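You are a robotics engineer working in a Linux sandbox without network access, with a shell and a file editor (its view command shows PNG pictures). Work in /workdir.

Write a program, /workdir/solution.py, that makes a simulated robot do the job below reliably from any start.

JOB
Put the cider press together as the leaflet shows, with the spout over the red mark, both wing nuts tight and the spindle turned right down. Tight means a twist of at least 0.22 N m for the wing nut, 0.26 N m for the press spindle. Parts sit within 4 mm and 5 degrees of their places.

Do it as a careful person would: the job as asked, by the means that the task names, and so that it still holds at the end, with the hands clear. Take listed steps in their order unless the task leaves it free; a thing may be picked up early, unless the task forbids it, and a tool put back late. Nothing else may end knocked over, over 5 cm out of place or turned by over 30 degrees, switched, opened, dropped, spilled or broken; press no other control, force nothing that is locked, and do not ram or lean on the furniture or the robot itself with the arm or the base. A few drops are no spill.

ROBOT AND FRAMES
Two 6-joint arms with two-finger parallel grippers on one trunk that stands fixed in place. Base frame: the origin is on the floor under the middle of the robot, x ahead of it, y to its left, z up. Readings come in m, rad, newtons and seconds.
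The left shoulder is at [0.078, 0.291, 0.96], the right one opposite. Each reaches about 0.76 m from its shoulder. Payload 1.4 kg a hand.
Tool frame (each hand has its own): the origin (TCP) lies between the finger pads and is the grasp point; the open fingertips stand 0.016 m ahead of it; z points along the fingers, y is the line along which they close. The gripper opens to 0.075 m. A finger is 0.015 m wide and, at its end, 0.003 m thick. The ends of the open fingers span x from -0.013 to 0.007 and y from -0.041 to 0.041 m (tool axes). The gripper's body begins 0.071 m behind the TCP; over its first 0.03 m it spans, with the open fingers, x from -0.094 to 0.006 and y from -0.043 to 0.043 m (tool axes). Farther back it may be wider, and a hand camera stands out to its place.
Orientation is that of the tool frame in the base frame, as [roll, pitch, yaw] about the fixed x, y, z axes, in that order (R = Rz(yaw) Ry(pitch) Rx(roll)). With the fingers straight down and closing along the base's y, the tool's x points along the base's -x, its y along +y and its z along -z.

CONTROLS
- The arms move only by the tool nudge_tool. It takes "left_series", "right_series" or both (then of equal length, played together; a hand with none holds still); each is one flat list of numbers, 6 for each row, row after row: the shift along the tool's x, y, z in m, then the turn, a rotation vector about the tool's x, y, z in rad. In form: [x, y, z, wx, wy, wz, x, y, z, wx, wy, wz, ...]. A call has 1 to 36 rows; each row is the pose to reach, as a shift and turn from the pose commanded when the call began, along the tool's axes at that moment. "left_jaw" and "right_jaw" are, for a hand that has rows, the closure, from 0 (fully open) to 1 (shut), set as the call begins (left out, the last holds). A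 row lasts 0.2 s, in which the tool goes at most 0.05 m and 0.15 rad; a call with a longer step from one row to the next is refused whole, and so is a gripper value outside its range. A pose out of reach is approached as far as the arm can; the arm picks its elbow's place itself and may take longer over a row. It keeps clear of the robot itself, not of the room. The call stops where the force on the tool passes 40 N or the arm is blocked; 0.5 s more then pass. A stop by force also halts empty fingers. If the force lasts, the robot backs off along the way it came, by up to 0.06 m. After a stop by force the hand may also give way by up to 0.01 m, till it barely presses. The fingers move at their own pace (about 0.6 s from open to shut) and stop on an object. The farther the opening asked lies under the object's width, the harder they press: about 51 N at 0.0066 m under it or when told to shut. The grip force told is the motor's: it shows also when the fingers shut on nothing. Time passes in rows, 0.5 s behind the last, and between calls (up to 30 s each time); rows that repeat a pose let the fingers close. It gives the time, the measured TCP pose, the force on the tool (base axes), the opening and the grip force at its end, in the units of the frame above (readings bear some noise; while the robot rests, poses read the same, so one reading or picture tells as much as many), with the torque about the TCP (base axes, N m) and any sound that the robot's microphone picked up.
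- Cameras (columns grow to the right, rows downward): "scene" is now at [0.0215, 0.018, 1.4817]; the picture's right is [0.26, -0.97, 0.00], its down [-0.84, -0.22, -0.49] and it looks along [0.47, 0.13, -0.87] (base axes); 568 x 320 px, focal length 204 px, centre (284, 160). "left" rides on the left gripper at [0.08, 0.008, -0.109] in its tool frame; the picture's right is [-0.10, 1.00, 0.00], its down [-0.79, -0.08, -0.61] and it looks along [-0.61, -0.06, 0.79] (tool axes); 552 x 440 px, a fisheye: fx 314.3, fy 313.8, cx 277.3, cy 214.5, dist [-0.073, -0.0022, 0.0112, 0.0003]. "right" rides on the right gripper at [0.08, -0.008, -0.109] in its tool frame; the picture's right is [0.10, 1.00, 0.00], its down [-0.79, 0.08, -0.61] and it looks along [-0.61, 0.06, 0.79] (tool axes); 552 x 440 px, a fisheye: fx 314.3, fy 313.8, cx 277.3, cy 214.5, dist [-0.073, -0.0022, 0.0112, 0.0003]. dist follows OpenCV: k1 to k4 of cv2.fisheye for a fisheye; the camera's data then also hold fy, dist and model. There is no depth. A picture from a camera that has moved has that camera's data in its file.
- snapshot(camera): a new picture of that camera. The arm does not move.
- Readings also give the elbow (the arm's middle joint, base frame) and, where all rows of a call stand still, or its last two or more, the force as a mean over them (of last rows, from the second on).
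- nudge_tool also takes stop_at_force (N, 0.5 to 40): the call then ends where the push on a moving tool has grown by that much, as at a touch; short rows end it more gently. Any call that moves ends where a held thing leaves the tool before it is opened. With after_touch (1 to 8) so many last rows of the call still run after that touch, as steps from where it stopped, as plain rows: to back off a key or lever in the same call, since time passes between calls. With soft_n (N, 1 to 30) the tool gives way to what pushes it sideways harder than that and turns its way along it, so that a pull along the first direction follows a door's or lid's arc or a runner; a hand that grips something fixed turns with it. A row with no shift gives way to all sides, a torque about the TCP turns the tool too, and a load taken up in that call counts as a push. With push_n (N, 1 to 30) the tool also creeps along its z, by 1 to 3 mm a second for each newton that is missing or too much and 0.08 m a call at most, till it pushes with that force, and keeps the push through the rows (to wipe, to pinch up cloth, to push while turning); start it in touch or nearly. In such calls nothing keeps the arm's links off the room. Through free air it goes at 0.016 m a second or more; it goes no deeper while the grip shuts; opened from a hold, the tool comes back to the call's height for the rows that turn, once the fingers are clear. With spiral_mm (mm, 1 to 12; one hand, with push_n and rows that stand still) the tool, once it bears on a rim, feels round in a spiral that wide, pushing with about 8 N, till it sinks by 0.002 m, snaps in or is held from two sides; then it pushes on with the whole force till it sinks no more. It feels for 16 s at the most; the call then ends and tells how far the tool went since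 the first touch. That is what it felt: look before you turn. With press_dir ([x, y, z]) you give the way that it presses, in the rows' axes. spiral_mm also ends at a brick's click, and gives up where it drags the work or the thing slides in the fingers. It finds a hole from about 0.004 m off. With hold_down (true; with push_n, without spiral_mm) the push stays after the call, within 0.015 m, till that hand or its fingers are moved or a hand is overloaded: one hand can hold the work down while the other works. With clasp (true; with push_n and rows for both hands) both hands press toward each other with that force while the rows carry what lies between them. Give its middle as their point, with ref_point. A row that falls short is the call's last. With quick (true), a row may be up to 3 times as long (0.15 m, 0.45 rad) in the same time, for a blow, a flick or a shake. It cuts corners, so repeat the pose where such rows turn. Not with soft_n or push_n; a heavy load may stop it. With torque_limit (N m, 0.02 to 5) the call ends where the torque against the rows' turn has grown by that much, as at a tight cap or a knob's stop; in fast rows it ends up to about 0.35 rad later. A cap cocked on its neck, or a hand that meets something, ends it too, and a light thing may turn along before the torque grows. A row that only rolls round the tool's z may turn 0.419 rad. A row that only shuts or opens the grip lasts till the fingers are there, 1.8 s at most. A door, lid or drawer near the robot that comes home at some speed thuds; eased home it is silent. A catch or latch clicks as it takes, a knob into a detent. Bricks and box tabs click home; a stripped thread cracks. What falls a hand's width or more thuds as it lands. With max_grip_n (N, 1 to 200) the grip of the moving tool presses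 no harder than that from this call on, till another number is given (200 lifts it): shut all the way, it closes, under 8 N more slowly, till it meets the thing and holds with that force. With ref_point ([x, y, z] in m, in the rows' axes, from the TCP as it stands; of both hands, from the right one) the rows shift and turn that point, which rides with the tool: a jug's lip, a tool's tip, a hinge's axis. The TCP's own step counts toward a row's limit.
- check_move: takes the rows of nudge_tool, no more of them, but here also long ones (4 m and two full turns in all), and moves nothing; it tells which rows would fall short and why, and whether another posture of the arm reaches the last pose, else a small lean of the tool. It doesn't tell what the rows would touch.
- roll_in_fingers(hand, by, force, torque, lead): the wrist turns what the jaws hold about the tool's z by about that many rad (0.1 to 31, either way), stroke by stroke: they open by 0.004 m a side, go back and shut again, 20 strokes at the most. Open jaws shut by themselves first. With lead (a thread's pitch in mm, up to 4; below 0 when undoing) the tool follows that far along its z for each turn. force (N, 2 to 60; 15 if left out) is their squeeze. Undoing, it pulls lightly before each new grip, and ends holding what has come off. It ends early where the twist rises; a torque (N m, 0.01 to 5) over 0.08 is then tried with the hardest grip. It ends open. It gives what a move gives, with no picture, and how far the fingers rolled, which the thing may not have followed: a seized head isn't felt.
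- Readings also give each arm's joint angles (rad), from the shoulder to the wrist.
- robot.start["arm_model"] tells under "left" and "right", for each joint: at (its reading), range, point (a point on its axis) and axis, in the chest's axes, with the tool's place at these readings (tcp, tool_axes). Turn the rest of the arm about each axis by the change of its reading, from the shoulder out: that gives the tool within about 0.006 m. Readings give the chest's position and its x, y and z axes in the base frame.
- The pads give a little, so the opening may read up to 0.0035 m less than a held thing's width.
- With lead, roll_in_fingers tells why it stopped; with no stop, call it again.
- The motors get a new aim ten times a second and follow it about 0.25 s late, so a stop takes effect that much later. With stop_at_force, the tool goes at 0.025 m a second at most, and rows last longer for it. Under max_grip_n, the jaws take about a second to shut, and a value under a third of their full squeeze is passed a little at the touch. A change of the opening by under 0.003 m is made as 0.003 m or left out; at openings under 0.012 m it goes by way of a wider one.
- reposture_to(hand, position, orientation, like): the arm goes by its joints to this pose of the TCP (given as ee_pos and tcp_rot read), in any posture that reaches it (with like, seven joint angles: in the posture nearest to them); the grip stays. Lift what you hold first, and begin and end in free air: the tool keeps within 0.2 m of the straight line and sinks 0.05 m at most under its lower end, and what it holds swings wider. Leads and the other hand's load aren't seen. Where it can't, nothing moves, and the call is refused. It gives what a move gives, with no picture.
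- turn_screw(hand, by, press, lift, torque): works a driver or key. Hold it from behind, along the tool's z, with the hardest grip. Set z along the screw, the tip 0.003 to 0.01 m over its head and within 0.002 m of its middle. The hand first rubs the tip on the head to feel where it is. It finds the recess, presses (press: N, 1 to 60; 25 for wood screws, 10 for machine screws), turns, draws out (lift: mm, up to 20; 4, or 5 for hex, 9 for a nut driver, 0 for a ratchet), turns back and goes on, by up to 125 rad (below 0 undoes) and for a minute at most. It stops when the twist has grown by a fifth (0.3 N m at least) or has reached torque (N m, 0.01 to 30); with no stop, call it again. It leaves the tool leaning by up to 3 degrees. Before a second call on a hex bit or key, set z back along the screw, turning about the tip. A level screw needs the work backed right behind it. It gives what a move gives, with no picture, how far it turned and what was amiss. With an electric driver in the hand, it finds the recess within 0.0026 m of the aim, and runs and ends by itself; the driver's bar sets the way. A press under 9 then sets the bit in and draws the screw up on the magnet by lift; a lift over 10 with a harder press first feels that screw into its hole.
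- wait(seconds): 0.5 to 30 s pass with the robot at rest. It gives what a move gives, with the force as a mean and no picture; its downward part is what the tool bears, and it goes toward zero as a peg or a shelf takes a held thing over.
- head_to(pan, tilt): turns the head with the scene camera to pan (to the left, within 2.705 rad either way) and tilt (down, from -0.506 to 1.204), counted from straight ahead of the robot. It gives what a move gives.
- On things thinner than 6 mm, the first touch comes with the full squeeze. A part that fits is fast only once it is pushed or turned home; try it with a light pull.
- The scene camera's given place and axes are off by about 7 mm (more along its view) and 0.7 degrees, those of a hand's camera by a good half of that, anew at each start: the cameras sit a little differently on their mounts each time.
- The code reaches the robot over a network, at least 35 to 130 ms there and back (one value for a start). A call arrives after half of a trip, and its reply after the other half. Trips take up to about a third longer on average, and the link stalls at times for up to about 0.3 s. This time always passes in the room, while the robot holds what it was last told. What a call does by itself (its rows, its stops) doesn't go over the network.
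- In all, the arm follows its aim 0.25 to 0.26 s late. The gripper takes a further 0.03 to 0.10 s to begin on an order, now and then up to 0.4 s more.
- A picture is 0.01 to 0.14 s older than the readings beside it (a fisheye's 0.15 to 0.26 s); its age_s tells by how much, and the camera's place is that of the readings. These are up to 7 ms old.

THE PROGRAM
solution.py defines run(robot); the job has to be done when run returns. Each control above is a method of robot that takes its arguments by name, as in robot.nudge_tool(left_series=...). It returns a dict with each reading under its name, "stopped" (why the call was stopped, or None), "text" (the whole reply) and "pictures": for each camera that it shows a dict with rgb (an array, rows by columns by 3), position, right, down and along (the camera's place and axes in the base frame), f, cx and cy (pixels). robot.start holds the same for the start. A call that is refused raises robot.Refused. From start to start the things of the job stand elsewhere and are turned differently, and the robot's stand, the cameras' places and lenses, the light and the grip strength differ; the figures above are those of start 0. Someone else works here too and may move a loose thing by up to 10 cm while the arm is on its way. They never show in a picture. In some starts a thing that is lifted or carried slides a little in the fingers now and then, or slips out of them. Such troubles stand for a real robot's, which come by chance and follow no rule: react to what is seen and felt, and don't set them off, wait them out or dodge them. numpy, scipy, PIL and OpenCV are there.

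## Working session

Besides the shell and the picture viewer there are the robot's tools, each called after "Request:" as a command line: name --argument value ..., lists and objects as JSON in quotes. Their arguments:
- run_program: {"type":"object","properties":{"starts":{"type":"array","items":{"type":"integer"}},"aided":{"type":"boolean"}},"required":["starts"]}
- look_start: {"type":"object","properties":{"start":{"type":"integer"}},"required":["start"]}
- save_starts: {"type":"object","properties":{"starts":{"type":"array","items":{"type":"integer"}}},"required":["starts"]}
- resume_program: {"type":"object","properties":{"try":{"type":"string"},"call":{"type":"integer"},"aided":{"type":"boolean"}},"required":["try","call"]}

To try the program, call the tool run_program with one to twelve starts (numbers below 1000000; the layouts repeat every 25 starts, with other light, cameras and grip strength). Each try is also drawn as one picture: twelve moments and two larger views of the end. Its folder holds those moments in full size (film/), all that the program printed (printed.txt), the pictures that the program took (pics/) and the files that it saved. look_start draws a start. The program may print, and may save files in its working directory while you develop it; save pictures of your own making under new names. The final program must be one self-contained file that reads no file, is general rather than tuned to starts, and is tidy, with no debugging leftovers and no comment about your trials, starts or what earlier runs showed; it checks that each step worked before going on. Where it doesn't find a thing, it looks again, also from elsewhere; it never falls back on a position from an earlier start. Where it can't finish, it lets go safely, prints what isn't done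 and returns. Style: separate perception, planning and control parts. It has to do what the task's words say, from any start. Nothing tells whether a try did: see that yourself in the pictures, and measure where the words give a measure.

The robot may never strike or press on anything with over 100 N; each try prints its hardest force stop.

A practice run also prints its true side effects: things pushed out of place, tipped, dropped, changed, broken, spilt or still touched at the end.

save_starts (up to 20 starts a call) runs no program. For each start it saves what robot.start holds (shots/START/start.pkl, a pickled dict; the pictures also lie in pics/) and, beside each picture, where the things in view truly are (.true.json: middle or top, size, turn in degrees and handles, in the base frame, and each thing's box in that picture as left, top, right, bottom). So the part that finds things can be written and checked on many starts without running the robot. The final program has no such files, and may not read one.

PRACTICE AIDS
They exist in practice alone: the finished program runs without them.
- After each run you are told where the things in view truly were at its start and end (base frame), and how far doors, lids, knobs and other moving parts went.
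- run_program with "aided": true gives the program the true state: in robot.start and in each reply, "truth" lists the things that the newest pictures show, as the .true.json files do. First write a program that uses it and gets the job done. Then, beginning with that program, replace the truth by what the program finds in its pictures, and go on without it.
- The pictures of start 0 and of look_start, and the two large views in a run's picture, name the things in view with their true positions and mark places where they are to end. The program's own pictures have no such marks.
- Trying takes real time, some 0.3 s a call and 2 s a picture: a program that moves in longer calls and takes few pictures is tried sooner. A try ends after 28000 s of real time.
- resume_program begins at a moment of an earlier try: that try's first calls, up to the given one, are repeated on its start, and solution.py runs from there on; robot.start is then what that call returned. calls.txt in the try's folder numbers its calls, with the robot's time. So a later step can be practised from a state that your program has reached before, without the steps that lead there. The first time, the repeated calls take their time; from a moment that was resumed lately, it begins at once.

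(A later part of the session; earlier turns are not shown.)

```bash
cd /workdir && cat src/50_job.py
```

```text
# ======================================================================== the job

NEAR_HANDS = np.array([(0.43, -0.03), (0.3, 0.48)])     # the middle and the half axes of the area that is searched first
STRAIGHTENED = dict(board=["basket"], block=["basket", "board"], beam=["block"], spindle=["block"])     # before which step


class Assembly:
    """The steps of the job, each checked by the cameras before the next begins."""

    SNUG, TIGHT = 0.17, 0.4         # the twists, in N m, at which quick and slow strokes end

    def __init__(self, robot):
        self.robot, self.world = robot, World()
        self.hands = {side: Hand(robot, self.world, side) for side in self.world.arms}
        self.finder, self.planner = Finder(self.world), Planner(self.world)
        self.busy, self.grasp = "left", None

    # ---- getting about and looking

    def go(self, hand, T, opening=None):
        q, margin = hand.arm.joints(T)
        if margin < 0:
            raise Trouble(f"a pose is out of the {hand.side} arm's reach")
        route = Route(self.planner, hand.side, q, hand.opening if opening is None else opening)
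        path = route.find()
        hand.travel(path, min(2.5 * route.berth, 0.025 if route.load else 0.04), opening)

    def park(self, hand):
        T = hand.arm.overhead(0.22, 0.5 * hand.arm.sign, 1.06)
        if gap(hand.tool, T)[0] > 0.05:
            self.go(hand, T, OPEN)

    def use(self, side):
        """The hand of that side, with the other one out of its way."""
        for hand in self.hands.values():
            if hand.side != side:
                self.park(hand)
        self.busy = side
        return self.hands[side]

    def picture(self, hand):
        picture = hand.look()
        picture.leave_out(gripper_shape(hand.opening), self.world.mounts[hand.side], 0.0015)
        return picture

    def look(self, hand, *expected, picture=None):
        """Learns from a picture, and makes sure that the things are about where they are expected."""
        self.world.observe(hand.side, picture or self.picture(hand), expected)
        for body in expected:
            witnesses = [other for other in self.world.known() if other is body or (body.kind == "frame" and other.fitted)]
            if body.support is not None and max(other.support or 0 for other in witnesses) < World.AGREES:
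                raise Trouble(f"the {body.kind} isn't where it should be", body)

    # ---- finding the things

    def get_ready(self):
        """Takes both hands out of the head camera's view, and finds the tall things with it."""
        for hand in self.hands.values():
            x, y, z = hand.tool[:3, 3]
            hand.travel(np.linspace(hand.joints, hand.arm.joints(hand.arm.overhead(x, y, max(z, 1.04)))[0], 20), opening=OPEN)
        for hand in self.hands.values():
            first = hand.look()
            self.park(hand)
            hand.learn_mount([first, hand.look()])
        for pan, tilt in ((0.15, 1.0), (0.0, 0.9), (0.35, 1.15), (-0.15, 1.1)):
            self.robot.head_to(pan=pan, tilt=tilt)
            self.robot.wait(seconds=0.5)
            self.finder.search("scene", Picture(self.robot.snapshot(camera="scene")["pictures"]["scene"]))
            if self.world["frame"].pose is not None and self.world["leaflet"].pose is not None:
                return
        raise Trouble("the frame and the leaflet aren't both to be seen")

    def survey(self, around, reach, first=()):
        """Looks from one place after another, first with the hands named, until each thing is found from two places."""
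        spots = grid(WORKPLACE, 0.03, TABLE + 0.015).reshape(-1, 3)
        hope, taken = 0.01 + np.exp(-norm((spots[:, :2] - around[:2]) / reach) ** 4), []
        for count in range(24):
            unsure = [body for body in self.world.bodies if not body.sure]
            if count >= len(first) and not unsure:
                return
            sides = first[count:count + 1] or list(self.hands)
            aims = {body: (not body.sure) + 0.05 * bool(first[count:]) for body in self.world.known()[:-1]}
            if first[count:] and first[count] not in first[:count]:
                aims[self.world["frame"]] = 10
            X = np.vstack([spots] + [apply(body.pose, body.shape.marks) for body in aims])
            weights = np.concatenate([hope / hope.sum() * sum(body.pose is None for body in unsure)]
                                     + [np.full(len(body.shape.marks), aim / len(body.shape.marks)) for body, aim in aims.items()])
            worth, side, T = max(self.planner.viewpoint(side, self.hands[side].field, X, weights * (1 + 0.4 * (side == self.busy)),
                                                        taken, 1.0 if first[count:] else 0.88) for side in sides)
            if T is None:
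                break
            hand = self.use(side)
            self.go(hand, T, OPEN)
            picture = self.picture(hand)
            self.finder.search(side, picture)
            taken.append(picture.pose[:3, 3])
            hope *= 1 - 0.9 * self.planner.sight(hand.field, picture.pose[None], spots, hidden=True)[0]
        raise Trouble("not found: " + ", ".join(body.kind for body in self.world.bodies if not body.sure))

    # ---- taking and placing

    def reach_for(self, hand, body, grasp, approach, least_ease):
        """Takes the open hand to the body; approach(share) is its pose with that share of the way in still to go."""
        self.go(hand, approach(1), grasp.opening)
        self.world.shake(body, 0.001, 0.02)
        self.look(hand, body)
        if self.planner.rate(hand.side, approach(np.array([0, 0.5]))[None], grasp.opening, [body], least_ease)[0] == np.inf:
            raise Trouble(f"the {body.kind} calls for another grasp")
        self.grasp = grasp
        hand.glide(approach(0.5))
        hand.glide(approach(0), 0.008, 0.002)
        self.look(hand, body)
        if gap(hand.tool, approach(0))[0] > 0.0015:
            hand.glide(approach(0), tolerance=0.0015)

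    def pinch(self, hand, body, grasp, play=0.0035):
        hand.grip(0)
        if abs(hand.opening - grasp.width + 0.001) > play:
            raise Trouble(f"the fingers didn't get the {body.kind}", body)

    def pick(self, hand, body, grasp):
        rise = seats(self.world, body)[1] + HOVER if body.fitted else LIFT
        self.reach_for(hand, body, grasp, lambda share: body.pose @ grasp.pose @ shift(z=-BACK * share), 0.3)
        self.pinch(hand, body, grasp)
        self.world.take(body, hand.side, grasp)
        hand.glide(shift(z=rise) @ hand.tool, 0.008)
        self.look(hand, body)

    def haul(self, body, haul):
        """Takes the body a short way as it lies, along with what lies on it."""
        hand, grasp, parts = self.use(haul.side), haul.grasp, self.world.parts()
        planned = body.pose @ grasp.pose

        def approach(share):
            return shift(z=LIFT * share) @ pose(planned[:3, :3], (body.pose @ grasp.pose)[:3, 3])

        self.reach_for(hand, body, grasp, approach, 0.0)
        self.pinch(hand, body, grasp, 0.0035 + 0.15 * grasp.width)
        before = hand.tool
        hand.follow(np.vstack([between(A, B, np.arange(1, 5) / 4) for A, B in itertools.pairwise(haul.way @ before)]), 0.01)
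        moved = hand.tool @ inv(before)
        moved = upright(*apply(moved, body.level_axes[:3, 3])[:2], body.level_axes[2, 3], yaw_of(moved)) @ inv(body.level_axes)
        hand.relax()
        hand.grip(grasp.opening)
        hand.back_off(LIFT * EZ)
        self.grasp = None
        riders = [other for other in parts if body.fitted and other.fitted and other.kind in STACK[STACK.index(body.kind) + 1:]]
        for other in [body] + riders:
            self.world.lay(other, moved @ other.pose, resting(0.002, 0.05))
        self.look(hand, body)

    def bring(self, hand, body, goal, tolerance):
        hand.glide(goal @ inv(body.pose), 0.005, tolerance, body.pose[:3, 3])

    def line_up(self, hand, body, goal, height, aside=np.zeros(3)):
        """Holds the body that far above its goal, until a picture shows that it is lined up."""
        for _ in range(5):
            self.bring(hand, body, pose(p=aside + height * EZ) @ goal(), 0.001)
            self.look(hand, body)
            if norm((self.world.place_of(body) - goal())[:2, 3] - aside[:2]) < 0.0009:
                break

    def enters(self, hand, body, goal, entry, aside):
        """Lowers the body a little into its way in, a board also past the other one, and tells whether it went."""
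        start = pose(p=aside + max(entry - (0.0095 if body.kind == "board" else 0.006), 0) * EZ) @ goal()
        hand.slide(start @ inv(body.pose), 0.003)
        self.world.slide(body, 0.0005, 0.02)
        self.look(hand, body)
        ends = apply(self.world.place_of(body), body.shape.bulk) - apply(start, body.shape.bulk)
        return ends[:, 2].max() < 0.0035

    def seat(self, hand, body):
        """Brings the held body into the press. Tells whether the hand can reach its seat as it holds it."""
        frame = self.world["frame"]
        for attempt in range(4):
            poses, entry = seats(self.world, body)
            index = self.planner.best_place(body, self.grasp, poses, entry + HOVER)
            if index is None:
                return False

            def goal():
                return seats(self.world, body)[0][index]

            self.go(hand, shift(z=entry + HOVER) @ goal() @ inv(body.pose))
            self.world.slide(body, 0.0005, 0.015)
            self.look(hand, body, frame)
            aside = 0.0008 * bool(attempt) * apply(turn(EZ, 2.1 * attempt), EX)
            self.line_up(hand, body, goal, entry + 0.003, aside)
            if entry < 0.004 or self.enters(hand, body, goal, entry, aside):
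                break
            hand.glide(shift(z=HOVER) @ hand.tool, 0.005)
            self.world.jostle(0.001)
            self.look(hand, body, frame)
        else:
            return False
        if body.kind in ("pan", "basket", "board"):
            self.line_up(hand, body, goal, 0.002)
        hand.slide(shift(z=-0.003 if body.kind in THREADS else -0.0015) @ goal() @ inv(body.pose), 0.005)
        rest = goal()
        if body.kind in THREADS:
            run = self.planner.runs(hand.side, body, held_as(body, self.grasp), plumb(self.world.place_of(body)), np.pi)[0][0]
            if run > STEP:
                rest = rest @ screwed(body.kind, self.twist(hand, body, run, 0.025, self.SNUG, 0.0025)[0])
        self.let_go(hand, body, rest, frame)
        return True

    def set_aside(self, hand, body, spot=None):
        """Lays the held body on the table, at the given spot if the hand gets it there."""
        if spot is None or self.planner.best_place(body, self.grasp, spot[None], LIFT) is None:
            spots = self.planner.free_spots(body, 300)
            index = self.planner.best_place(body, self.grasp, spots, LIFT)
            if index is None:
                raise Trouble(f"no place to put the {body.kind} down")
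            spot = spots[index]
        self.go(hand, shift(z=LIFT) @ spot @ inv(body.pose))
        self.look(hand, body)
        hand.glide(shift(z=0.004) @ spot @ inv(body.pose), 0.008)
        hand.slide(shift(z=-0.0015) @ spot @ inv(body.pose), 0.005)
        self.let_go(hand, body, spot)

    def let_go(self, hand, body, rest, base=None):
        """Opens the fingers, draws them back, and looks whether the body has come to rest as it should or lies askew."""
        world, left, on_thread = self.world, self.world.place_of(body), base and body.kind in THREADS
        world.put(body, left)
        if not on_thread:
            hand.relax()
        hand.grip(self.grasp.opening)
        hand.back_off(-BACK * hand.tool[:3, 2])
        world.jostle(0.0007 if base else 0.0)
        picture = self.picture(hand)
        if on_thread:
            self.find_on_thread(hand, picture, body, rest, np.zeros(1))
        else:
            world.lay(body, shift(*(left - rest)[:2, 3]) @ rest, resting(0.0015, 0.03, 0.0005, 0.005), base)
        world.doubt(hand.side, picture, body, [0.003, 0.003, 0.003, 0.1, 0.1, 0.05])
        for other in world.parts() if base else ():
            if other.fitted and other.kind in STACK:
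                world.doubt(hand.side, picture, other, resting(0.002, 0.002 / other.shape.radius))
        body.fitted, self.grasp = base is not None, None
        self.look(hand, *([base] if base else []), body, picture=picture)

    def strays(self, body, distance):
        """Whether the body lies farther than that from its seat, or too high, tilted or turned."""
        miss = to_twist(inv(nearest_seat(self.world, body)) @ body.pose)
        return norm(miss[:2]) > distance or miss[2] > 0.002 or norm(miss[3:5]) > 0.06 or abs(miss[5]) > 0.058

    def sits(self, body):
        """Whether the body was seen in its seat."""
        return body.fitted and (body.support or 0) >= World.AGREES and not self.strays(body, 0.0022)

    def carry(self, body):
        """One move of the body: into the press if it can be had so, or else to a spot from which it can."""
        fallen = body.fallen
        move = self.planner.righting(body) if fallen else self.planner.transfer(body)
        if move is None:
            haul = None if body.fitted else self.planner.haul(body, (1.0, 0.6, 0.25))
            if haul is None:
                raise Trouble(f"no hand gets at the {body.kind}", body)
            return self.haul(body, haul)
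        hand = self.use(move.side)
        self.pick(hand, body, move.grasp)
        if not (move.final and self.seat(hand, body)):
            self.set_aside(hand, body, None if move.final else move.goal)
        body.sure = not fallen

    # ---- screws

    def twist(self, hand, body, angle, speed, limit, push=0.0):
        """Turns the pinched screw clockwise. Returns by how much, and whether the twist reached the limit."""
        axis, before = plumb(self.world.place_of(body)), hand.tool
        share = np.linspace(0, 1, 25)[1:]
        way = shift(z=-push * np.minimum(8 * share, 1)) @ axis @ screwed(body.kind, share * angle) @ inv(axis) @ before
        within_reach = np.cumprod(hand.arm.joints(way)[1] > 0.003).sum()
        stopped = hand.follow(way[:max(within_reach, 1)], speed, torque_limit=limit)
        return angle / 2 + wrap(-yaw_of(hand.tool @ inv(before)) - angle / 2), "torque grew" in (stopped or "")

    def find_on_thread(self, hand, picture, body, likely, turns):
        """Starts a screw from its likely pose, or from another height and one of these turns if that fits better."""
        heights = np.arange(likely[2, 3], TABLE + THREADS[body.kind].home - 0.002, -0.003)
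        poses = [upright(*likely[:2, 3], z, yaw_of(likely) + angle) for z in heights for angle in turns]
        self.world.choose(hand.side, picture, body, poses or [likely], resting(0.0006, 0.1, 0.0012, 0.005), self.world["frame"])

    def see_screw(self, hand, body):
        """Looks at a screw on its thread; if it isn't turned as expected, tries all the ways it could be."""
        picture = self.picture(hand)
        self.look(hand, self.world["frame"], picture=picture)
        if body.support is not None and body.support < World.AGREES + 0.1:
            self.find_on_thread(hand, picture, body, nearest_seat(self.world, body), np.arange(10) * np.pi / 10)
            self.look(hand, body, picture=picture)

    def stroke(self, body, most, speed, limit, push):
        """Pinches the screw, turns it as far as the arm or the limit lets, and lets go."""
        side, grasp, run = self.planner.stroke(body, most, self.busy)
        hand = self.use(side)
        self.go(hand, shift(z=CLEAR) @ plumb(body.pose) @ grasp.pose, grasp.opening)
        self.see_screw(hand, body)
        self.grasp = grasp
        hand.glide(plumb(body.pose) @ grasp.pose, 0.008, 0.0012)
        self.pinch(hand, body, grasp)
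        turned, firm = self.twist(hand, body, run - 0.03, speed, limit, push)
        held = abs(hand.opening - grasp.width + 0.001) < 0.0035
        hand.grip(grasp.opening)
        hand.back_off(CLEAR * EZ)
        self.grasp = None
        after = plumb(body.pose) @ screwed(body.kind, turned)
        after[:2, 3] = nearest_seat(self.world, body)[:2, 3]
        self.world.put(body, after, resting(0.0004, 0.06 if held else 0.3, 0.0008, 0.004), self.world["frame"])
        self.world.jostle(0.00005)
        return turned, firm and held

    def screw_down(self, body):
        """Turns the screw till it is home and holds against the full twist. Tells whether it does."""
        thread, total, snug = THREADS[body.kind], 0.0, False
        most = 2 * np.pi * (3 + (body.pose[2, 3] - TABLE - thread.home) / thread.pitch)
        for _ in range(80):
            if snug:
                turned, firm = self.stroke(body, 0.9, 0.008, self.TIGHT, 0.0)
            else:
                turned, firm = self.stroke(body, 3.4, 0.035, self.SNUG, 0.0025 if total < 7 else 0.0005)
            total, body.engaged = total + turned, True
            if snug and firm and body.pose[2, 3] - TABLE < thread.home + 0.003:
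                return True
            snug = firm
            if total > most and not firm:
                body.engaged = False
                return False
        raise Trouble(f"the {body.kind} doesn't get tight")

    # ---- the whole

    def free_hands(self):
        """Puts down what a hand holds, or else draws the hand away from what it was at."""
        hand = self.hands[self.busy]
        if self.world.load(hand.side):
            self.set_aside(hand, self.world.load(hand.side))
        elif self.grasp:
            hand.grip(self.grasp.opening)
            hand.back_off(-BACK * hand.tool[:3, 2], LIFT * EZ)
        self.grasp = None

    def recover(self):
        """Frees the hands, and finds what is lost."""
        self.free_hands()
        lost = [body for body in self.world.known() if not body.sure]
        if lost:
            around = lost[0].pose[:3, 3]
            for body in lost:
                self.finder.forget(body)
            self.survey(around, 0.13)
        elif not all(body.sure for body in self.world.bodies):
            self.survey(*NEAR_HANDS)

    def keep_at(self, task, body):
        """Takes the task up again after each trouble, till it is done. A part in the press is given up at the third miss."""
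        self.planner.shunned, missed = [], []
        for _ in range(12):
            try:
                self.recover()
                if task(body):
                    return
            except Trouble as trouble:
                print(f"Trying again: {trouble}.")
                self.planner.shunned.append(self.hands[self.busy].tool)
                missed += trouble.lost
                for lost in trouble.lost:
                    lost.sure = lost.fitted and lost.kind != "frame" and missed.count(lost) < 3
        raise Trouble(f"the {body.kind} didn't get into its place")

    def fit(self, body):
        """Brings the part into its seat, and tightens a screw. One that has missed its thread is put on anew."""
        if not (body.engaged or self.sits(body)):
            self.carry(body)
            if not self.sits(body):
                return False
        if body.kind not in THREADS or self.screw_down(body):
            return True
        self.carry(body)
        return False

    def fetch(self, body):
        """Hauls a later part nearer, if a hand gets at it now."""
        haul = self.planner.haul(body, (1.0, 0.6))
        if haul:
            self.haul(body, haul)
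        return True

    def straighten(self, body):
        """Shifts a part of the stack back into its seat, if it has been moved and a hand gets at it."""
        goal = nearest_seat(self.world, body) @ turn(EZ, -0.5 * CREEP * (body.kind == "block"))
        haul = self.planner.nudge(body, goal) if self.strays(body, 0.003) else None
        if haul:
            self.haul(body, haul)
        return haul is None

    def withdraw(self):
        for step in [self.free_hands] + [functools.partial(self.park, hand) for hand in self.hands.values()]:
            try:
                step()
            except Trouble as trouble:
                print(f"While withdrawing: {trouble}.")

    def build(self):
        parts = self.world.parts()
        steps = list(parts)
        try:
            self.get_ready()
            self.survey(*NEAR_HANDS, ["right"] * 3 + ["left"] * 3)
            self.world.table()
            barred = steps[1:]
            while steps:
                barred = [body for body in barred if body is not steps[0] and self.planner.barred(body)]
                for body in barred:
                    self.keep_at(self.fetch, body)
                for body in parts:
                    if body.fitted and body.kind in STRAIGHTENED.get(steps[0].kind, ()):
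                        self.keep_at(self.straighten, body)
                self.keep_at(self.fit, steps[0])
                steps.pop(0)
            print("The press is put together, and both nuts and the spindle are tight.")
        except Trouble as trouble:
            print(f"Giving up: {trouble}. Not done: {', '.join(body.kind for body in steps)}.")
        self.withdraw()


def run(robot):
    Assembly(robot).build()
```

```bash
cd /workdir && cat src/30_planning.py
```

```text
# ======================================================================== planning

Grasp = namedtuple("Grasp", "pose width opening cost")      # the pose is the tool's, in the part's axes
Move = namedtuple("Move", "side grasp goal final")
Haul = namedtuple("Haul", "side grasp way")                 # the way is a series of motions from where the part lies
HOVER = 0.015                                               # how far above its way in a carried part arrives
LIFT = 0.03                                                 # how far a part is raised before it is carried
HOP = 0.048                                                 # how far a hauled part is raised to pass over others
GOOD = 3.0                                                  # a move that costs less is taken without a search for relays
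STEP = 10 * DEG                                             # strokes are planned in such steps
LEANS = np.r_[-65:-10:5, -10:10:2.5, 10:36:5] * DEG          # how the hand may lean at a screw
CLEAR = 0.02                                                # how far the fingers rise to get clear of a screw
BACK = 0.04                                                 # how far the hand comes and goes along its fingers
CREEP = 2.2 * DEG                                           # the block is laid so far clockwise, as it creeps back
WALL = 0.675                                                # the room is known to be free up to this y


def select(grasps, index):
    return Grasp(*(np.asarray(field)[index] for field in grasps))


def hand_room(shape, tools, opening):
    """How far the hand is from a shape, for tool poses in the shape's axes."""
    centres = apply(tools, HAND_BALLS[:, :3] + np.multiply.outer(np.multiply.outer(opening, HAND_BALLS[:, 4]), EY))
    return (shape.distance(centres.reshape(-1, 3)).reshape(centres.shape[:-1]) - HAND_BALLS[:, 3]).min(-1)


@functools.cache
def pinches_of(kind):
    """One grasp for each pinch and each way round of the fingers, with the TCP at the pinch."""
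    found = []
    for (point, axis, width, cost), sign in itertools.product(PINCHES[kind], (1, -1)):
        y, z = sign * axis, EX if abs(axis[2]) > 0.5 else EZ
        found.append((pose(np.stack([np.cross(y, z), y, z], 1), point), width, width, cost))
    return Grasp(*map(np.array, zip(*found)))


def varied(pinches, swing, depth, gape, tilt=0.0, twist=0.0):
    """Grasps that come from that side, end that far behind the pinch, open that much wider, and are that much askew."""
    skew = np.hypot(tilt, twist)
    tools = pinches.pose @ turn(EY, swing) @ turn(EX, tilt) @ turn(EZ, twist) @ shift(0.0005, 0, -depth)
    return Grasp(tools, pinches.width, np.minimum(pinches.width + gape + 0.03 * skew, OPEN),
                 pinches.cost + 50 * depth + 40 * (0.016 - gape) + 2 * skew)


@functools.cache
def grasps_of(kind, below=LOOSE):
    """The grasps at a kind's better pinches, from every side. Those that leave the camera no view down cost more."""
    pinches, shape = pinches_of(kind), SHAPES[kind]
    index, swing, depth = map(np.array, zip(*itertools.product(
        np.flatnonzero(pinches.cost < below), np.arange(48) * np.pi / 24, (0.012, 0.0095, 0.007, 0.003))))
    grasps = varied(select(pinches, index), swing, depth, 0.016)
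    for back, gape, room in ((0, 0.002, -0.0005), (0, 0.016, 0.0015), (0.01, 0.016, 0.0015), (0.02, 0.016, 0.0015)):
        grasps = select(grasps, hand_room(shape, grasps.pose @ shift(z=-back), grasps.width + gape) > room)
    low = apply(grasps.pose, [EYE])[:, 0, 2] < 2 * shape.middle[2] + 0.018
    return grasps._replace(cost=grasps.cost + GOOD * (low & (below == LOOSE)))


def fingertips(lean, low, bearing):
    """The tool leaning about y, with the pads' lowest corner at that height and the part that bears on the z axis."""
    T = turn(EY, np.pi + lean)
    rim = apply(T, np.linspace(PAD_CORNERS[:-1], PAD_CORNERS[1:], 60).reshape(-1, 3))
    chord = rim[rim[:, 2] < rim[:, 2].min() + bearing, 0]
    return shift(-(chord.min() + chord.max()) / 2, 0, low - rim[:, 2].min()) @ T


@functools.cache
def twists_of(kind):
    """All grasps by which a screw can be turned."""
    return Grasp(*map(np.array, zip(*[
        (turn(EZ, yaw + flip) @ fingertips(lean, low, bearing), width, width + 0.016, abs(wrap(yaw, np.pi / 2)) - 20 * width)
        for yaw, low, bearing, width in THREADS[kind].twists for flip in (0, np.pi) for lean in LEANS])))


def plumb(T):
    return upright(*T[:3, 3], yaw_of(T))


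def screwed(kind, angle):
    """The motion of a screw that is turned clockwise by that angle, in its own axes."""
    return shift(z=-THREADS[kind].pitch * np.asarray(angle) / (2 * np.pi)) @ turn(EZ, -angle)


def seats(world, body, creep=CREEP):
    """The poses that a part may have in the press, and from how far above them its way is narrow."""
    frame = world["frame"].pose

    def on(base, height, count):
        return upright(*base[:2, 3], TABLE + height, yaw_of(frame) + np.arange(count) * 2 * np.pi / count)

    twins = [other.pose for other in world.all(body.kind) if other.fitted and other is not body]
    floor = BASE_TOP + PAN_FLOOR
    if body.kind == "pan":
        return on(frame, BASE_TOP, 1), 0.008
    if body.kind == "basket":
        return on(frame, floor, 20), 0.008
    if body.kind == "board":
        poses = on((frame + world["basket"].pose) / 2, floor + PULP, 2) @ shift(y=0.0004)
        return (poses[gap(poses, twins[0])[1] > np.pi / 2] if twins else poses), BASKET_TOP - PULP
    if body.kind == "block":
        return on(frame, floor + PULP + BOARD_TOP, 2) @ turn(EZ, -creep), 0.0
    if body.kind == "pad":
        return on(world["block"].pose, floor + PULP + BOARD_TOP + RECESS, 24), BLOCK_TOP - RECESS
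    if body.kind == "beam":
        return on(frame, SHOULDER, 2), ROD_TOP - SHOULDER
    if body.kind == "spindle":
        return on(world["beam"].pose, SHOULDER + BEAM_TOP - 0.004, 24), 0.004
    rods = [frame @ shift(x) for x in (-ROD_X, ROD_X)]
    return np.vstack([on(rod, ROD_TOP - 0.001, 24) for rod in rods
                      if all(norm((rod - twin)[:2, 3]) > 0.05 for twin in twins)]), 0.001


def nearest_seat(world, body):
    """The seat that the body is nearest to; one that may have any yaw has the body's."""
    poses = seats(world, body, 0.0)[0]
    distance, angle = gap(poses, body.pose)
    seat = poses[(distance + 0.01 * angle).argmin()]
    return upright(*seat[:3, 3], yaw_of(body.pose)) if len(poses) > 2 else seat


def held_as(body, grasp, count=1):
    """The grasp as the body now sits in the hand, as a list."""
    return Grasp(*(np.array([field] * count) for field in grasp._replace(pose=inv(body.pose))))


class Planner:
    """Finds grasps, resting places and free ways, from what the world model holds."""

    def __init__(self, world):
        self.world = world
        self.rng = np.random.default_rng(0)
        self.shunned = []       # tool poses at which a step went wrong

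    @contextlib.contextmanager
    def at_turn_of(self, body):
        """Makes the world look as it will when all the parts before this one are in the press."""
        parts = self.world.parts()
        earlier = {other: other.pose for other in parts[:parts.index(body)] if not other.fitted}
        try:
            for other in earlier:
                other.pose, other.fitted = seats(self.world, other)[0][0], True
            yield
        finally:
            for other, T in earlier.items():
                other.pose, other.fitted = T, False

    # ---- room

    def room(self, X, without=(), side=None, sight=0.08, floor=TABLE):
        """How far each point is from the table, the things, the robot and the other arm; exact up to sight."""
        flat = X.reshape(-1, 3)
        unseen = max([2 * body.shape.middle[2] for body in self.world.bodies if body.pose is None], default=0)
        least = np.minimum(flat[:, 2] - floor - unseen, WALL - flat[:, 1])
        sight = np.broadcast_to(sight, X.shape[:-1]).ravel()
        for body in self.world.known():
            if body not in without:
                T = self.world.place_of(body)
                near = norm(flat - apply(T, body.shape.middle)) < body.shape.radius + sight
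                if near.any():
                    least[near] = np.minimum(least[near], body.shape.distance(apply(inv(T), flat[near])))
        for other in set(self.world.arms) - {side} if side else ():
            centres, sizes, _ = self.world.arms[other].balls(self.world.joints[other], OPEN)
            for centre, size in zip(centres[sizes > 0.025], sizes[sizes > 0.025]):
                least = np.minimum(least, norm(flat - centre) - size - 0.07)
        return least.reshape(X.shape[:-1])

    def clearance(self, side, q, opening, load=None):
        """How much room the arm has at these joint angles, with the body that it may hold."""
        centres, radii, tool = self.world.arms[side].balls(q, opening)
        radii = radii + 0.03 * norm(centres - tool[..., None, :3, 3])
        least = (self.room(centres, [load], side, radii + 0.02) - radii).min(-1)
        if load:
            least = np.minimum(least, self.room(apply(tool @ load.pose, load.shape.bulk), [load], side, 0.02).min(-1))
        return least

    def body_room(self, body, poses):
        """How far the body would be from the other things at each of the poses."""
        points = apply(poses, body.shape.bulk)
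        points[..., 2] = np.maximum(points[..., 2], TABLE + 0.012)
        return self.room(points, [body], sight=0.04, floor=0.0).min(-1)

    def judge(self, side, stations, opening, without):
        """For each series of tool poses: how many times the room that it needs the arm has, and what they cost."""
        opening, half = np.broadcast_to(opening, len(stations)), len(stations) // 2
        if stations.size > 80000:
            return np.hstack([self.judge(side, stations[part], opening[part], without) for part in np.s_[:half, half:]])
        arm, (ease, cost) = self.world.arms[side], np.full((2, len(stations)), [[-np.inf], [np.inf]])
        left = np.flatnonzero(stations[:, 0, 2, 2] < 0.1)
        for count in (1, None):
            left = left[arm.ideal_joints(stations[left, :count])[1].min(1) > -0.04] if len(left) else left
        if len(left):
            q, margin = arm.joints(stations[left], 1)
            reached = margin.min(1) > 0.01
            left, q, margin = left[reached], q[reached], margin.min(1)[reached]
        if len(left):
            centres, radii, tools = arm.balls(q, opening[left, None])
            needed = 0.0007 + 0.05 * np.maximum(norm(centres - tools[..., None, :3, 3]) - 0.02, 0)
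            free = ((self.room(centres, without, None, radii + 0.03) - radii) / needed).min((1, 2))
            sight_line = np.multiply.outer((0.2, 0.35, 0.5, 0.65), self.world.mounts[side][:3, 3])
            blind = self.room(apply(tools, sight_line), without, None, 0.01).min((1, 2)) < 0.006
            ease[left] = np.minimum(free, margin / 0.06)
            cost[left] = 1 / np.clip(free, 0.1, 5) + 0.03 / margin + 0.4 * (np.pi - tilt_of(tools[:, 0])) ** 2 + 3 * blind
            for T in self.shunned:
                distance, angle = gap(tools[:, 0], T)
                cost[left] += (distance < 0.07) & (angle < 0.4)
        return ease, cost

    def rate(self, side, stations, opening, without, least_ease=1.0):
        """The cost of each series of tool poses; infinite where one is out of reach or touches something."""
        ease, cost = self.judge(side, stations, opening, without)
        return np.where(ease > least_ease, cost, np.inf)

    # ---- views

    def sight(self, field, cameras, X, hidden=False):
        """How well a hand's camera, with that field of view, sees each point from each of the poses."""
        local = apply(inv(cameras), X)
        steep = np.maximum(cameras[:, 2, 3:] - X[:, 2], 0) / norm(local)
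        quality = field.shows(field.project(local)) * np.minimum(0.33 / norm(local), 1) ** 2 * steep
        for row, camera in zip(quality, cameras) if hidden else ():
            for body in self.world.known():
                if body.sure:
                    back, open_to_view = inv(self.world.place_of(body)), np.flatnonzero(row)
                    row[open_to_view] *= ~body.shape.hides(apply(back, camera[:3, 3]), apply(back, X[open_to_view]))
        return quality

    def viewpoint(self, side, field, X, weights, taken, lowest):
        """The tool pose from which the points are seen best, away from the camera places taken so far, and its worth."""
        arm = self.world.arms[side]
        q = self.rng.uniform([-1.1, -0.6, 0.5, -0.8, 0.9, -1.9], [1.0, 1.1, 2.5, 1.4, 2.2, 1.9], (4000, 6))
        tools = arm.true_chain(q)[-1]
        cameras = tools @ self.world.mounts[side]
        good = (tools[:, 2, 3] > lowest) & (tools[:, 2, 3] < 1.12) & (cameras[:, 2, 2] < -0.3) & (tools[:, 0, 3] > 0.2)
        for place in taken:
            good &= norm(cameras[:, :3, 3] - place) > 0.1
        good = np.flatnonzero(good)
        good = good[self.clearance(side, q[good], OPEN) > 0.018]
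        good = good[np.argsort(-self.sight(field, cameras[good], X) @ weights)[:25]]
        worth = self.sight(field, cameras[good], X, hidden=True) @ weights
        return (worth.max(), side, tools[good[worth.argmax()]]) if len(good) else (-1, side, None)

    # ---- grasps and moves

    def rate_grasps(self, side, body, grasps, poses, rise=LIFT, least_ease=1.0):
        """For each pose of the body and each grasp, the cost of taking it up there or of setting it down."""
        tools = (poses[:, None] @ grasps.pose).reshape(-1, 4, 4)
        stations = np.stack([tools, shift(z=rise) @ tools, tools @ shift(z=-BACK / 2), tools @ shift(z=-BACK)], 1)
        cost = self.rate(side, stations, np.tile(grasps.opening, len(poses)), [body], least_ease)
        return cost.reshape(len(poses), len(grasps.pose))

    def shortlist(self, grasps, cost, count):
        """Good grasps, spread over all that work, and their costs."""
        order = np.argsort(cost + self.rng.uniform(0, 0.7, len(cost)))[:count]
        order = order[np.isfinite(cost[order])]
        return select(grasps, order), cost[order]

    def best_move(self, body, picks, poses, rise):
        """The cheapest way to bring the body to each of the poses: its cost, and the move."""
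        costs, moves = np.full(len(poses), np.inf), [None] * len(poses)
        for side, (grasps, cost) in picks.items():
            total = cost + self.rate_grasps(side, body, grasps, poses, rise)
            for i in np.flatnonzero(total.min(1, initial=np.inf) < costs):
                costs[i], moves[i] = total[i].min(), Move(side, select(grasps, total[i].argmin()), poses[i], False)
        return costs, moves

    def on_table(self, body, poses):
        """Whether the body would lie on a part of the table that is surely there."""
        points = apply(poses, body.shape.bulk)[..., :2]
        return np.all([(points @ edge[:2]).max(-1) + edge[2] < 0 for edge in self.world.table()], 0)

    def free_spots(self, body, count, lies=None):
        """Poses in which the body would lie clear of everything."""
        if lies is None:
            lies = lies_of(body.kind)[:None if body.kind == "spindle" or tipped(self.world.place_of(body)) else 1]
        lies = np.vstack([lies, lies[tipped(lies) & (body.kind != "board")] @ turn(EZ, np.pi)])
        x, y, yaw = self.rng.uniform([0.24, -0.3, -np.pi], [0.6, 0.5, np.pi], (3000, 3)).T
        poses = upright(x, y, TABLE, yaw) @ self.rng.choice(lies, len(x))
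        poses = poses[self.on_table(body, poses)]
        free = np.minimum(self.body_room(body, poses), 0.04)
        order = np.argsort(-free + self.rng.uniform(0, 0.015, len(free)))
        return poses[order[free[order] > 0.012][:count]]

    def higher_lies(self, body, count):
        """Free poses in which a fallen body is more nearly upright, to fall the rest of the way; the best first."""
        lies = np.vstack([lies_of(body.kind, share)[1:] for share in (0, 0.25, 0.45, 0.7, 1)])
        spots = self.free_spots(body, count, lies[tilt_of(lies) < tilt_of(body.pose) - 0.5])
        drops = self.rng.choice([0, 0.012], len(spots))
        return (shift(z=drops) @ spots)[np.argsort(tilt_of(spots) + 40 * drops)]

    def prospects(self, body, spots):
        """For each spot, the cost of taking the body on from there; if nothing will do, the nearer spots cost less."""
        with self.at_turn_of(body):
            grasps, (goals, entry) = grasps_of(body.kind), seats(self.world, body)
            if body.fallen:
                grasps, goals = grasps_of(body.kind, WEAK), np.vstack([goals, self.higher_lies(body, 30)])
            few = select(grasps, self.rng.permutation(len(grasps.cost))[:12000 // len(goals)])
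            onward = {side: self.shortlist(few, self.rate_grasps(side, body, few, goals, entry + HOVER).min(0) + few.cost, 60)
                      for side in self.world.arms}
            cost = self.best_move(body, onward, spots, LIFT)[0]
            if cost.min() > 2 * GOOD and not body.fallen:
                anyhow = dict.fromkeys(self.world.arms, self.shortlist(few, few.cost + GOOD, 150))
                cost = np.minimum(cost, self.best_move(body, anyhow, spots, LIFT)[0])
        middles = apply(spots, body.shape.middle)[:, 0]
        return np.minimum(cost, 20 * (1 + np.min([norm(middles - arm.base) for arm in self.world.arms.values()], 0)))

    def picks(self, body, grasps, rise=LIFT):
        """For each hand, the cost of taking the body up by each of the grasps."""
        return {side: self.rate_grasps(side, body, grasps, body.pose[None], rise)[0] + grasps.cost for side in self.world.arms}

    def transfer(self, body):
        """The next move of the body: straight to a seat, or to a spot from which it gets there. None if there is none."""
        grasps, (goals, entry) = grasps_of(body.kind), seats(self.world, body)
        here = self.picks(body, grasps, entry + HOVER if body.fitted else LIFT)
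        picks = {side: self.shortlist(grasps, cost, 4000 // len(goals)) for side, cost in here.items()}
        costs, moves = self.best_move(body, picks, goals, entry + HOVER)
        best, move = costs.min(), moves[costs.argmin()]
        move = move and move._replace(final=True)
        if best < GOOD or not np.isfinite(list(here.values())).any():
            return move
        spots = self.free_spots(body, 200)
        first, moves = self.best_move(body, {side: self.shortlist(grasps, cost, 60) for side, cost in here.items()}, spots, LIFT)
        usable = np.flatnonzero(np.isfinite(first))
        total = 0.3 * first[usable] + self.prospects(body, spots[usable]) + 0.5 if len(usable) else [np.inf]
        return moves[usable[np.argmin(total)]] if np.min(total) < best else move

    def righting(self, body):
        """The move that leaves a fallen body most nearly upright; None if there is none."""
        grasps, spots = grasps_of(body.kind, WEAK), self.higher_lies(body, 400)
        picks = {side: self.shortlist(grasps, cost, 50) for side, cost in self.picks(body, grasps).items()}
        costs, moves = self.best_move(body, picks, spots, LIFT)
        return moves[np.argmin(costs + np.linspace(0, 8, len(spots)))] if len(spots) else None

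    def best_place(self, body, grasp, poses, rise):
        """Which of the poses suits the body as it now sits in the hand; None if the hand gets it to none."""
        cost = self.rate_grasps(body.hand, body, held_as(body, grasp), poses, rise, 0.2)[:, 0]
        cost += 0.3 * gap(poses, self.world.place_of(body))[1]
        if body.kind in THREADS:
            cost -= 0.3 * self.runs(body.hand, body, held_as(body, grasp, len(poses)), poses, np.pi / 2)[0]
        return cost.argmin() if np.isfinite(cost).any() else None

    # ---- hauls: short ways in a loose grasp, for things that lie badly

    def loose_grasps(self, side, body, least_ease):
        """Grasps, askew ones too, into which the hand comes down from straight above; the best first."""
        pinches, arm, count = pinches_of(body.kind), self.world.arms[side], 80000
        low, high = np.array([(-4, 0.003, 0.009, -0.4, -0.4), (4, 0.013, 0.016, 0.4, 0.4)])
        index, draws = self.rng.integers(len(pinches.cost), size=count), self.rng.uniform(low, high, (count, 5))
        draws[:, 3:] *= self.rng.random((count, 1))
        tools = body.pose @ varied(select(pinches, index), *draws.T).pose
        best = np.flatnonzero((tools[:, 2, 2] < -0.3) & (arm.ideal_joints(tools)[1] > 0))[:2500]
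        for scatter in (0, 0.1, 0.04, 0.02):
            index, draws = index[best], draws[best]
            draws = np.clip(draws + scatter * self.rng.normal(0, [1.2, 0.02, 0.02, 0.8, 0.8], draws.shape), low, high)
            grasps = varied(select(pinches, index), *draws.T)
            if not len(index):
                return grasps
            ease, cost = self.judge(side, shift(z=np.array([0, 0.012, LIFT])) @ (body.pose @ grasps.pose)[:, None], grasps.opening, [])
            ease = np.minimum(ease, 2 + hand_room(body.shape, grasps.pose, grasps.opening - 0.006) / 0.0005)
            order = np.argsort(0.3 * np.minimum(cost + grasps.cost, 20) - np.minimum(ease, 2))
            best = order[:40].repeat(15)
        return select(grasps, order[ease[order] > least_ease][:60])

    def barred(self, body):
        """Whether the hands will hardly get at the body once its turn has come."""
        with self.at_turn_of(body):
            return not (np.isfinite(list(self.picks(body, grasps_of(body.kind)).values())).any()
                        or any(len(self.loose_grasps(side, body, 1.5).cost) for side in self.world.arms))

    def hauls(self, side, body, least_ease, count=1500):
        """Ways by which a hand can drag the body, or hop it, to a free spot; with the grasps and the costs."""
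        grasps = self.loose_grasps(side, body, least_ease)
        if not len(grasps.cost):
            return []
        grasps = select(grasps, self.rng.integers(len(grasps.cost), size=count))
        x, y, yaw = self.rng.uniform([-0.15, -0.15, -1.2], [0.05, 0.15, 1.2], (count, 3)).T[..., None] * np.r_[0, 0:1:9j, 1]
        rise = np.where((grasps.cost < WEAK) & (self.rng.random(count) < 0.6), HOP, 0.002)
        ways = body.level_axes @ upright(x, y, np.outer(rise, np.r_[0, [1] * 9, 0]), yaw) @ inv(body.level_axes)
        tools = ways @ (body.pose @ grasps.pose)[:, None]
        cost = self.rate(side, np.hstack([tools, shift(z=LIFT) @ tools[:, -1:]]), grasps.opening, [body], least_ease)
        cost += 0.5 * grasps.cost + 5 * np.hypot(x, y)[:, -1] + 0.5 * np.abs(yaw[:, -1])
        good = np.flatnonzero(np.isfinite(cost) & self.on_table(body, ways[:, -1] @ body.pose))[:400]
        room = self.body_room(body, ways[good] @ body.pose) if len(good) else np.zeros((0, 1))
        good = good[(room.min(1) > np.minimum(room[:, 0] - 0.001, 0.004)) & (room[:, -1] > 0.008)][:80]
        return [(Haul(side, select(grasps, i), ways[i]), cost[i]) for i in good]

    def haul(self, body, eases):
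        """The haul that leaves the body best placed, at the first of the eases at which there is one; or else None."""
        for least_ease in eases:
            found = [entry for side in self.world.arms for entry in self.hauls(side, body, least_ease)]
            if found:
                hauls, costs = zip(*found)
                ends = np.array([haul.way[-1] for haul in hauls]) @ body.pose
                return hauls[np.argmin(0.5 * np.array(costs) + self.prospects(body, ends))]
        return None

    def nudge(self, body, goal):
        """The haul that shifts a part of the press to a pose close by; None if there is none."""
        found = [(grasps.cost[0], Haul(side, select(grasps, 0), np.array([np.eye(4), goal @ inv(body.pose)])))
                 for side in self.world.arms for grasps in [self.loose_grasps(side, body, 1.5)] if len(grasps.cost)]
        return min(found, key=lambda entry: entry[0])[1] if found else None

    # ---- screws

    def runs(self, side, body, grasps, poses, most, least_ease=1.0):
        """For each grasp of a screw at its pose, how far the hand turns it clockwise, and that stroke's cost."""
        steps, total = np.full(len(grasps.pose), -1), np.zeros(len(grasps.pose))
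        left = np.arange(len(steps))
        for step in range(int(most / STEP) + 1):
            tools = (poses @ screwed(body.kind, step * STEP) @ grasps.pose)[left]
            cost = self.rate(side, np.stack([tools, shift(z=CLEAR) @ tools], 1), grasps.opening[left], [body], least_ease)
            left, cost = left[np.isfinite(cost)], cost[np.isfinite(cost)]
            steps[left], total[left] = step, total[left] + cost
        return steps * STEP, total / np.maximum(steps + 1, 1) + grasps.cost

    def stroke(self, body, most, busy):
        """The best hand, grasp and angle for turning a screw on; the hand that is already busy there is preferred."""
        grasps, found = twists_of(body.kind), []
        for side in self.world.arms:
            runs, costs = self.runs(side, body, grasps, plumb(body.pose), most)
            merit = np.where(runs > 0, 2 * np.log(np.maximum(runs, STEP)) - costs + 2 * (side == busy), -np.inf)
            found.append((merit.max(), side, select(grasps, merit.argmax()), runs[merit.argmax()]))
        if max(found)[0] == -np.inf:
            raise Trouble(f"no hand can turn the {body.kind}")
        return max(found)[1:]


class Route:
    """The search for a way of one arm that is clear of everything. A vessel in the hand stays upright."""

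    WEIGHTS = np.array([0.55, 0.55, 0.4, 0.28, 0.2, 0.14])      # about how far the hand moves for each joint's turn

    def __init__(self, planner, side, goal, opening):
        self.planner, self.side, self.opening, self.rng = planner, side, opening, planner.rng
        self.arm, self.load = planner.world.arms[side], planner.world.load(side)
        self.level = self.load is not None and self.load.kind in VESSELS
        self.ends = np.array([planner.world.joints[side], goal])
        self.end_room = planner.clearance(side, self.ends, opening, self.load)
        self.end_tools = self.arm.true_chain(self.ends)[-1]
        self.berth = 0.016          # the room that the way keeps, once it is away from its ends

    def _way(self, a, b):
        """The free beginning of the straight way from a to b, and whether that is all of it."""
        q = np.linspace(a, b, int(100 * np.abs(b - a) @ self.WEIGHTS) + 3)
        tools = self.arm.true_chain(q)[-1]
        distance, angle = gap(tools[:, None], self.end_tools)
        needed = np.minimum((self.end_room - 0.002 + 7 * self.berth * (distance + 0.1 * angle)).min(1), self.berth)
        good = self.planner.clearance(self.side, q, self.opening, self.load) > needed
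        if self.level:
            good &= tilt_of(tools @ self.load.pose) < tilt_of(self.end_tools @ self.load.pose).max() + 0.2
        return (q[1:], True) if good[1:].all() else (q[1:max(1, good[1:].argmin() - 1)], False)

    def _waypoints(self, count):
        share = np.clip(self.rng.uniform(-0.6, 1.6, count), 0, 1)[:, None]
        q = self.ends[0] + share * (self.ends[1] - self.ends[0])
        scale = self.rng.uniform(0.1, 1, (count, 1))
        if self.level:
            poses = self.arm.true_chain(q)[-1] @ self.load.pose
            moved = poses[:, :3, 3] + scale * (self.rng.normal(0, 0.08, (count, 3)) + [0, 0, 0.1])
            yaw = yaw_of(poses) + scale[:, 0] ** 2 * self.rng.normal(0, 1.2, count)
            q, margin = self.arm.joints(upright(*moved.T, yaw) @ inv(self.load.pose), 1)
        else:
            q = q + scale * (self.rng.normal(0, [0.25, 0.25, 0.25, 0.3, 0.25, 0.3], (count, 6)) - [0, 0.2, 0.1, 0, 0, 0])
            margin = self.arm.ideal_joints(self.arm.chain(q)[-1])[1]
        q = q[margin > 0.03]
        return q[self.planner.clearance(self.side, q, self.opening, self.load) > self.berth / 2]

    def _grow(self, tree, target):
        """Extends the nearest path of the tree toward the target."""
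        path = min(tree, key=lambda path: np.abs(path[-1] - target) @ self.WEIGHTS)
        way, whole = self._way(path[-1], target)
        if len(way):
            tree.append(np.vstack([path, way]))
        return np.vstack([path, way]), whole

    def _shorten(self, path):
        for _ in range(25):
            i, j = np.sort(np.clip(self.rng.integers(-len(path) // 4, len(path) * 5 // 4, 2), 0, len(path) - 1))
            way, whole = self._way(path[i], path[j])
            if whole and len(way) < j - i:
                path = np.vstack([path[:i + 1], way, path[j + 1:]])
        return path

    def find(self):
        """Closely spaced joint angles from here to the goal. Where no wide way is found, a narrower one will do."""
        trees = [[self.ends[:1]], [self.ends[1:]]]
        for self.berth, count in ((0.016, 120), (0.01, 300), (0.006, 1500)):
            way, whole = self._way(*self.ends)
            if whole:
                return way
            for i, waypoint in enumerate(self._waypoints(count * (1 + 2 * self.level))):
                one, _ = self._grow(trees[i % 2], waypoint)
                other, whole = self._grow(trees[1 - i % 2], one[-1])
                if whole:
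                    path = np.vstack([one, other[-2::-1]])
                    return self._shorten(path[::-1] if i % 2 else path)[1:]
        raise Trouble(f"no free way for the {self.side} arm")
```

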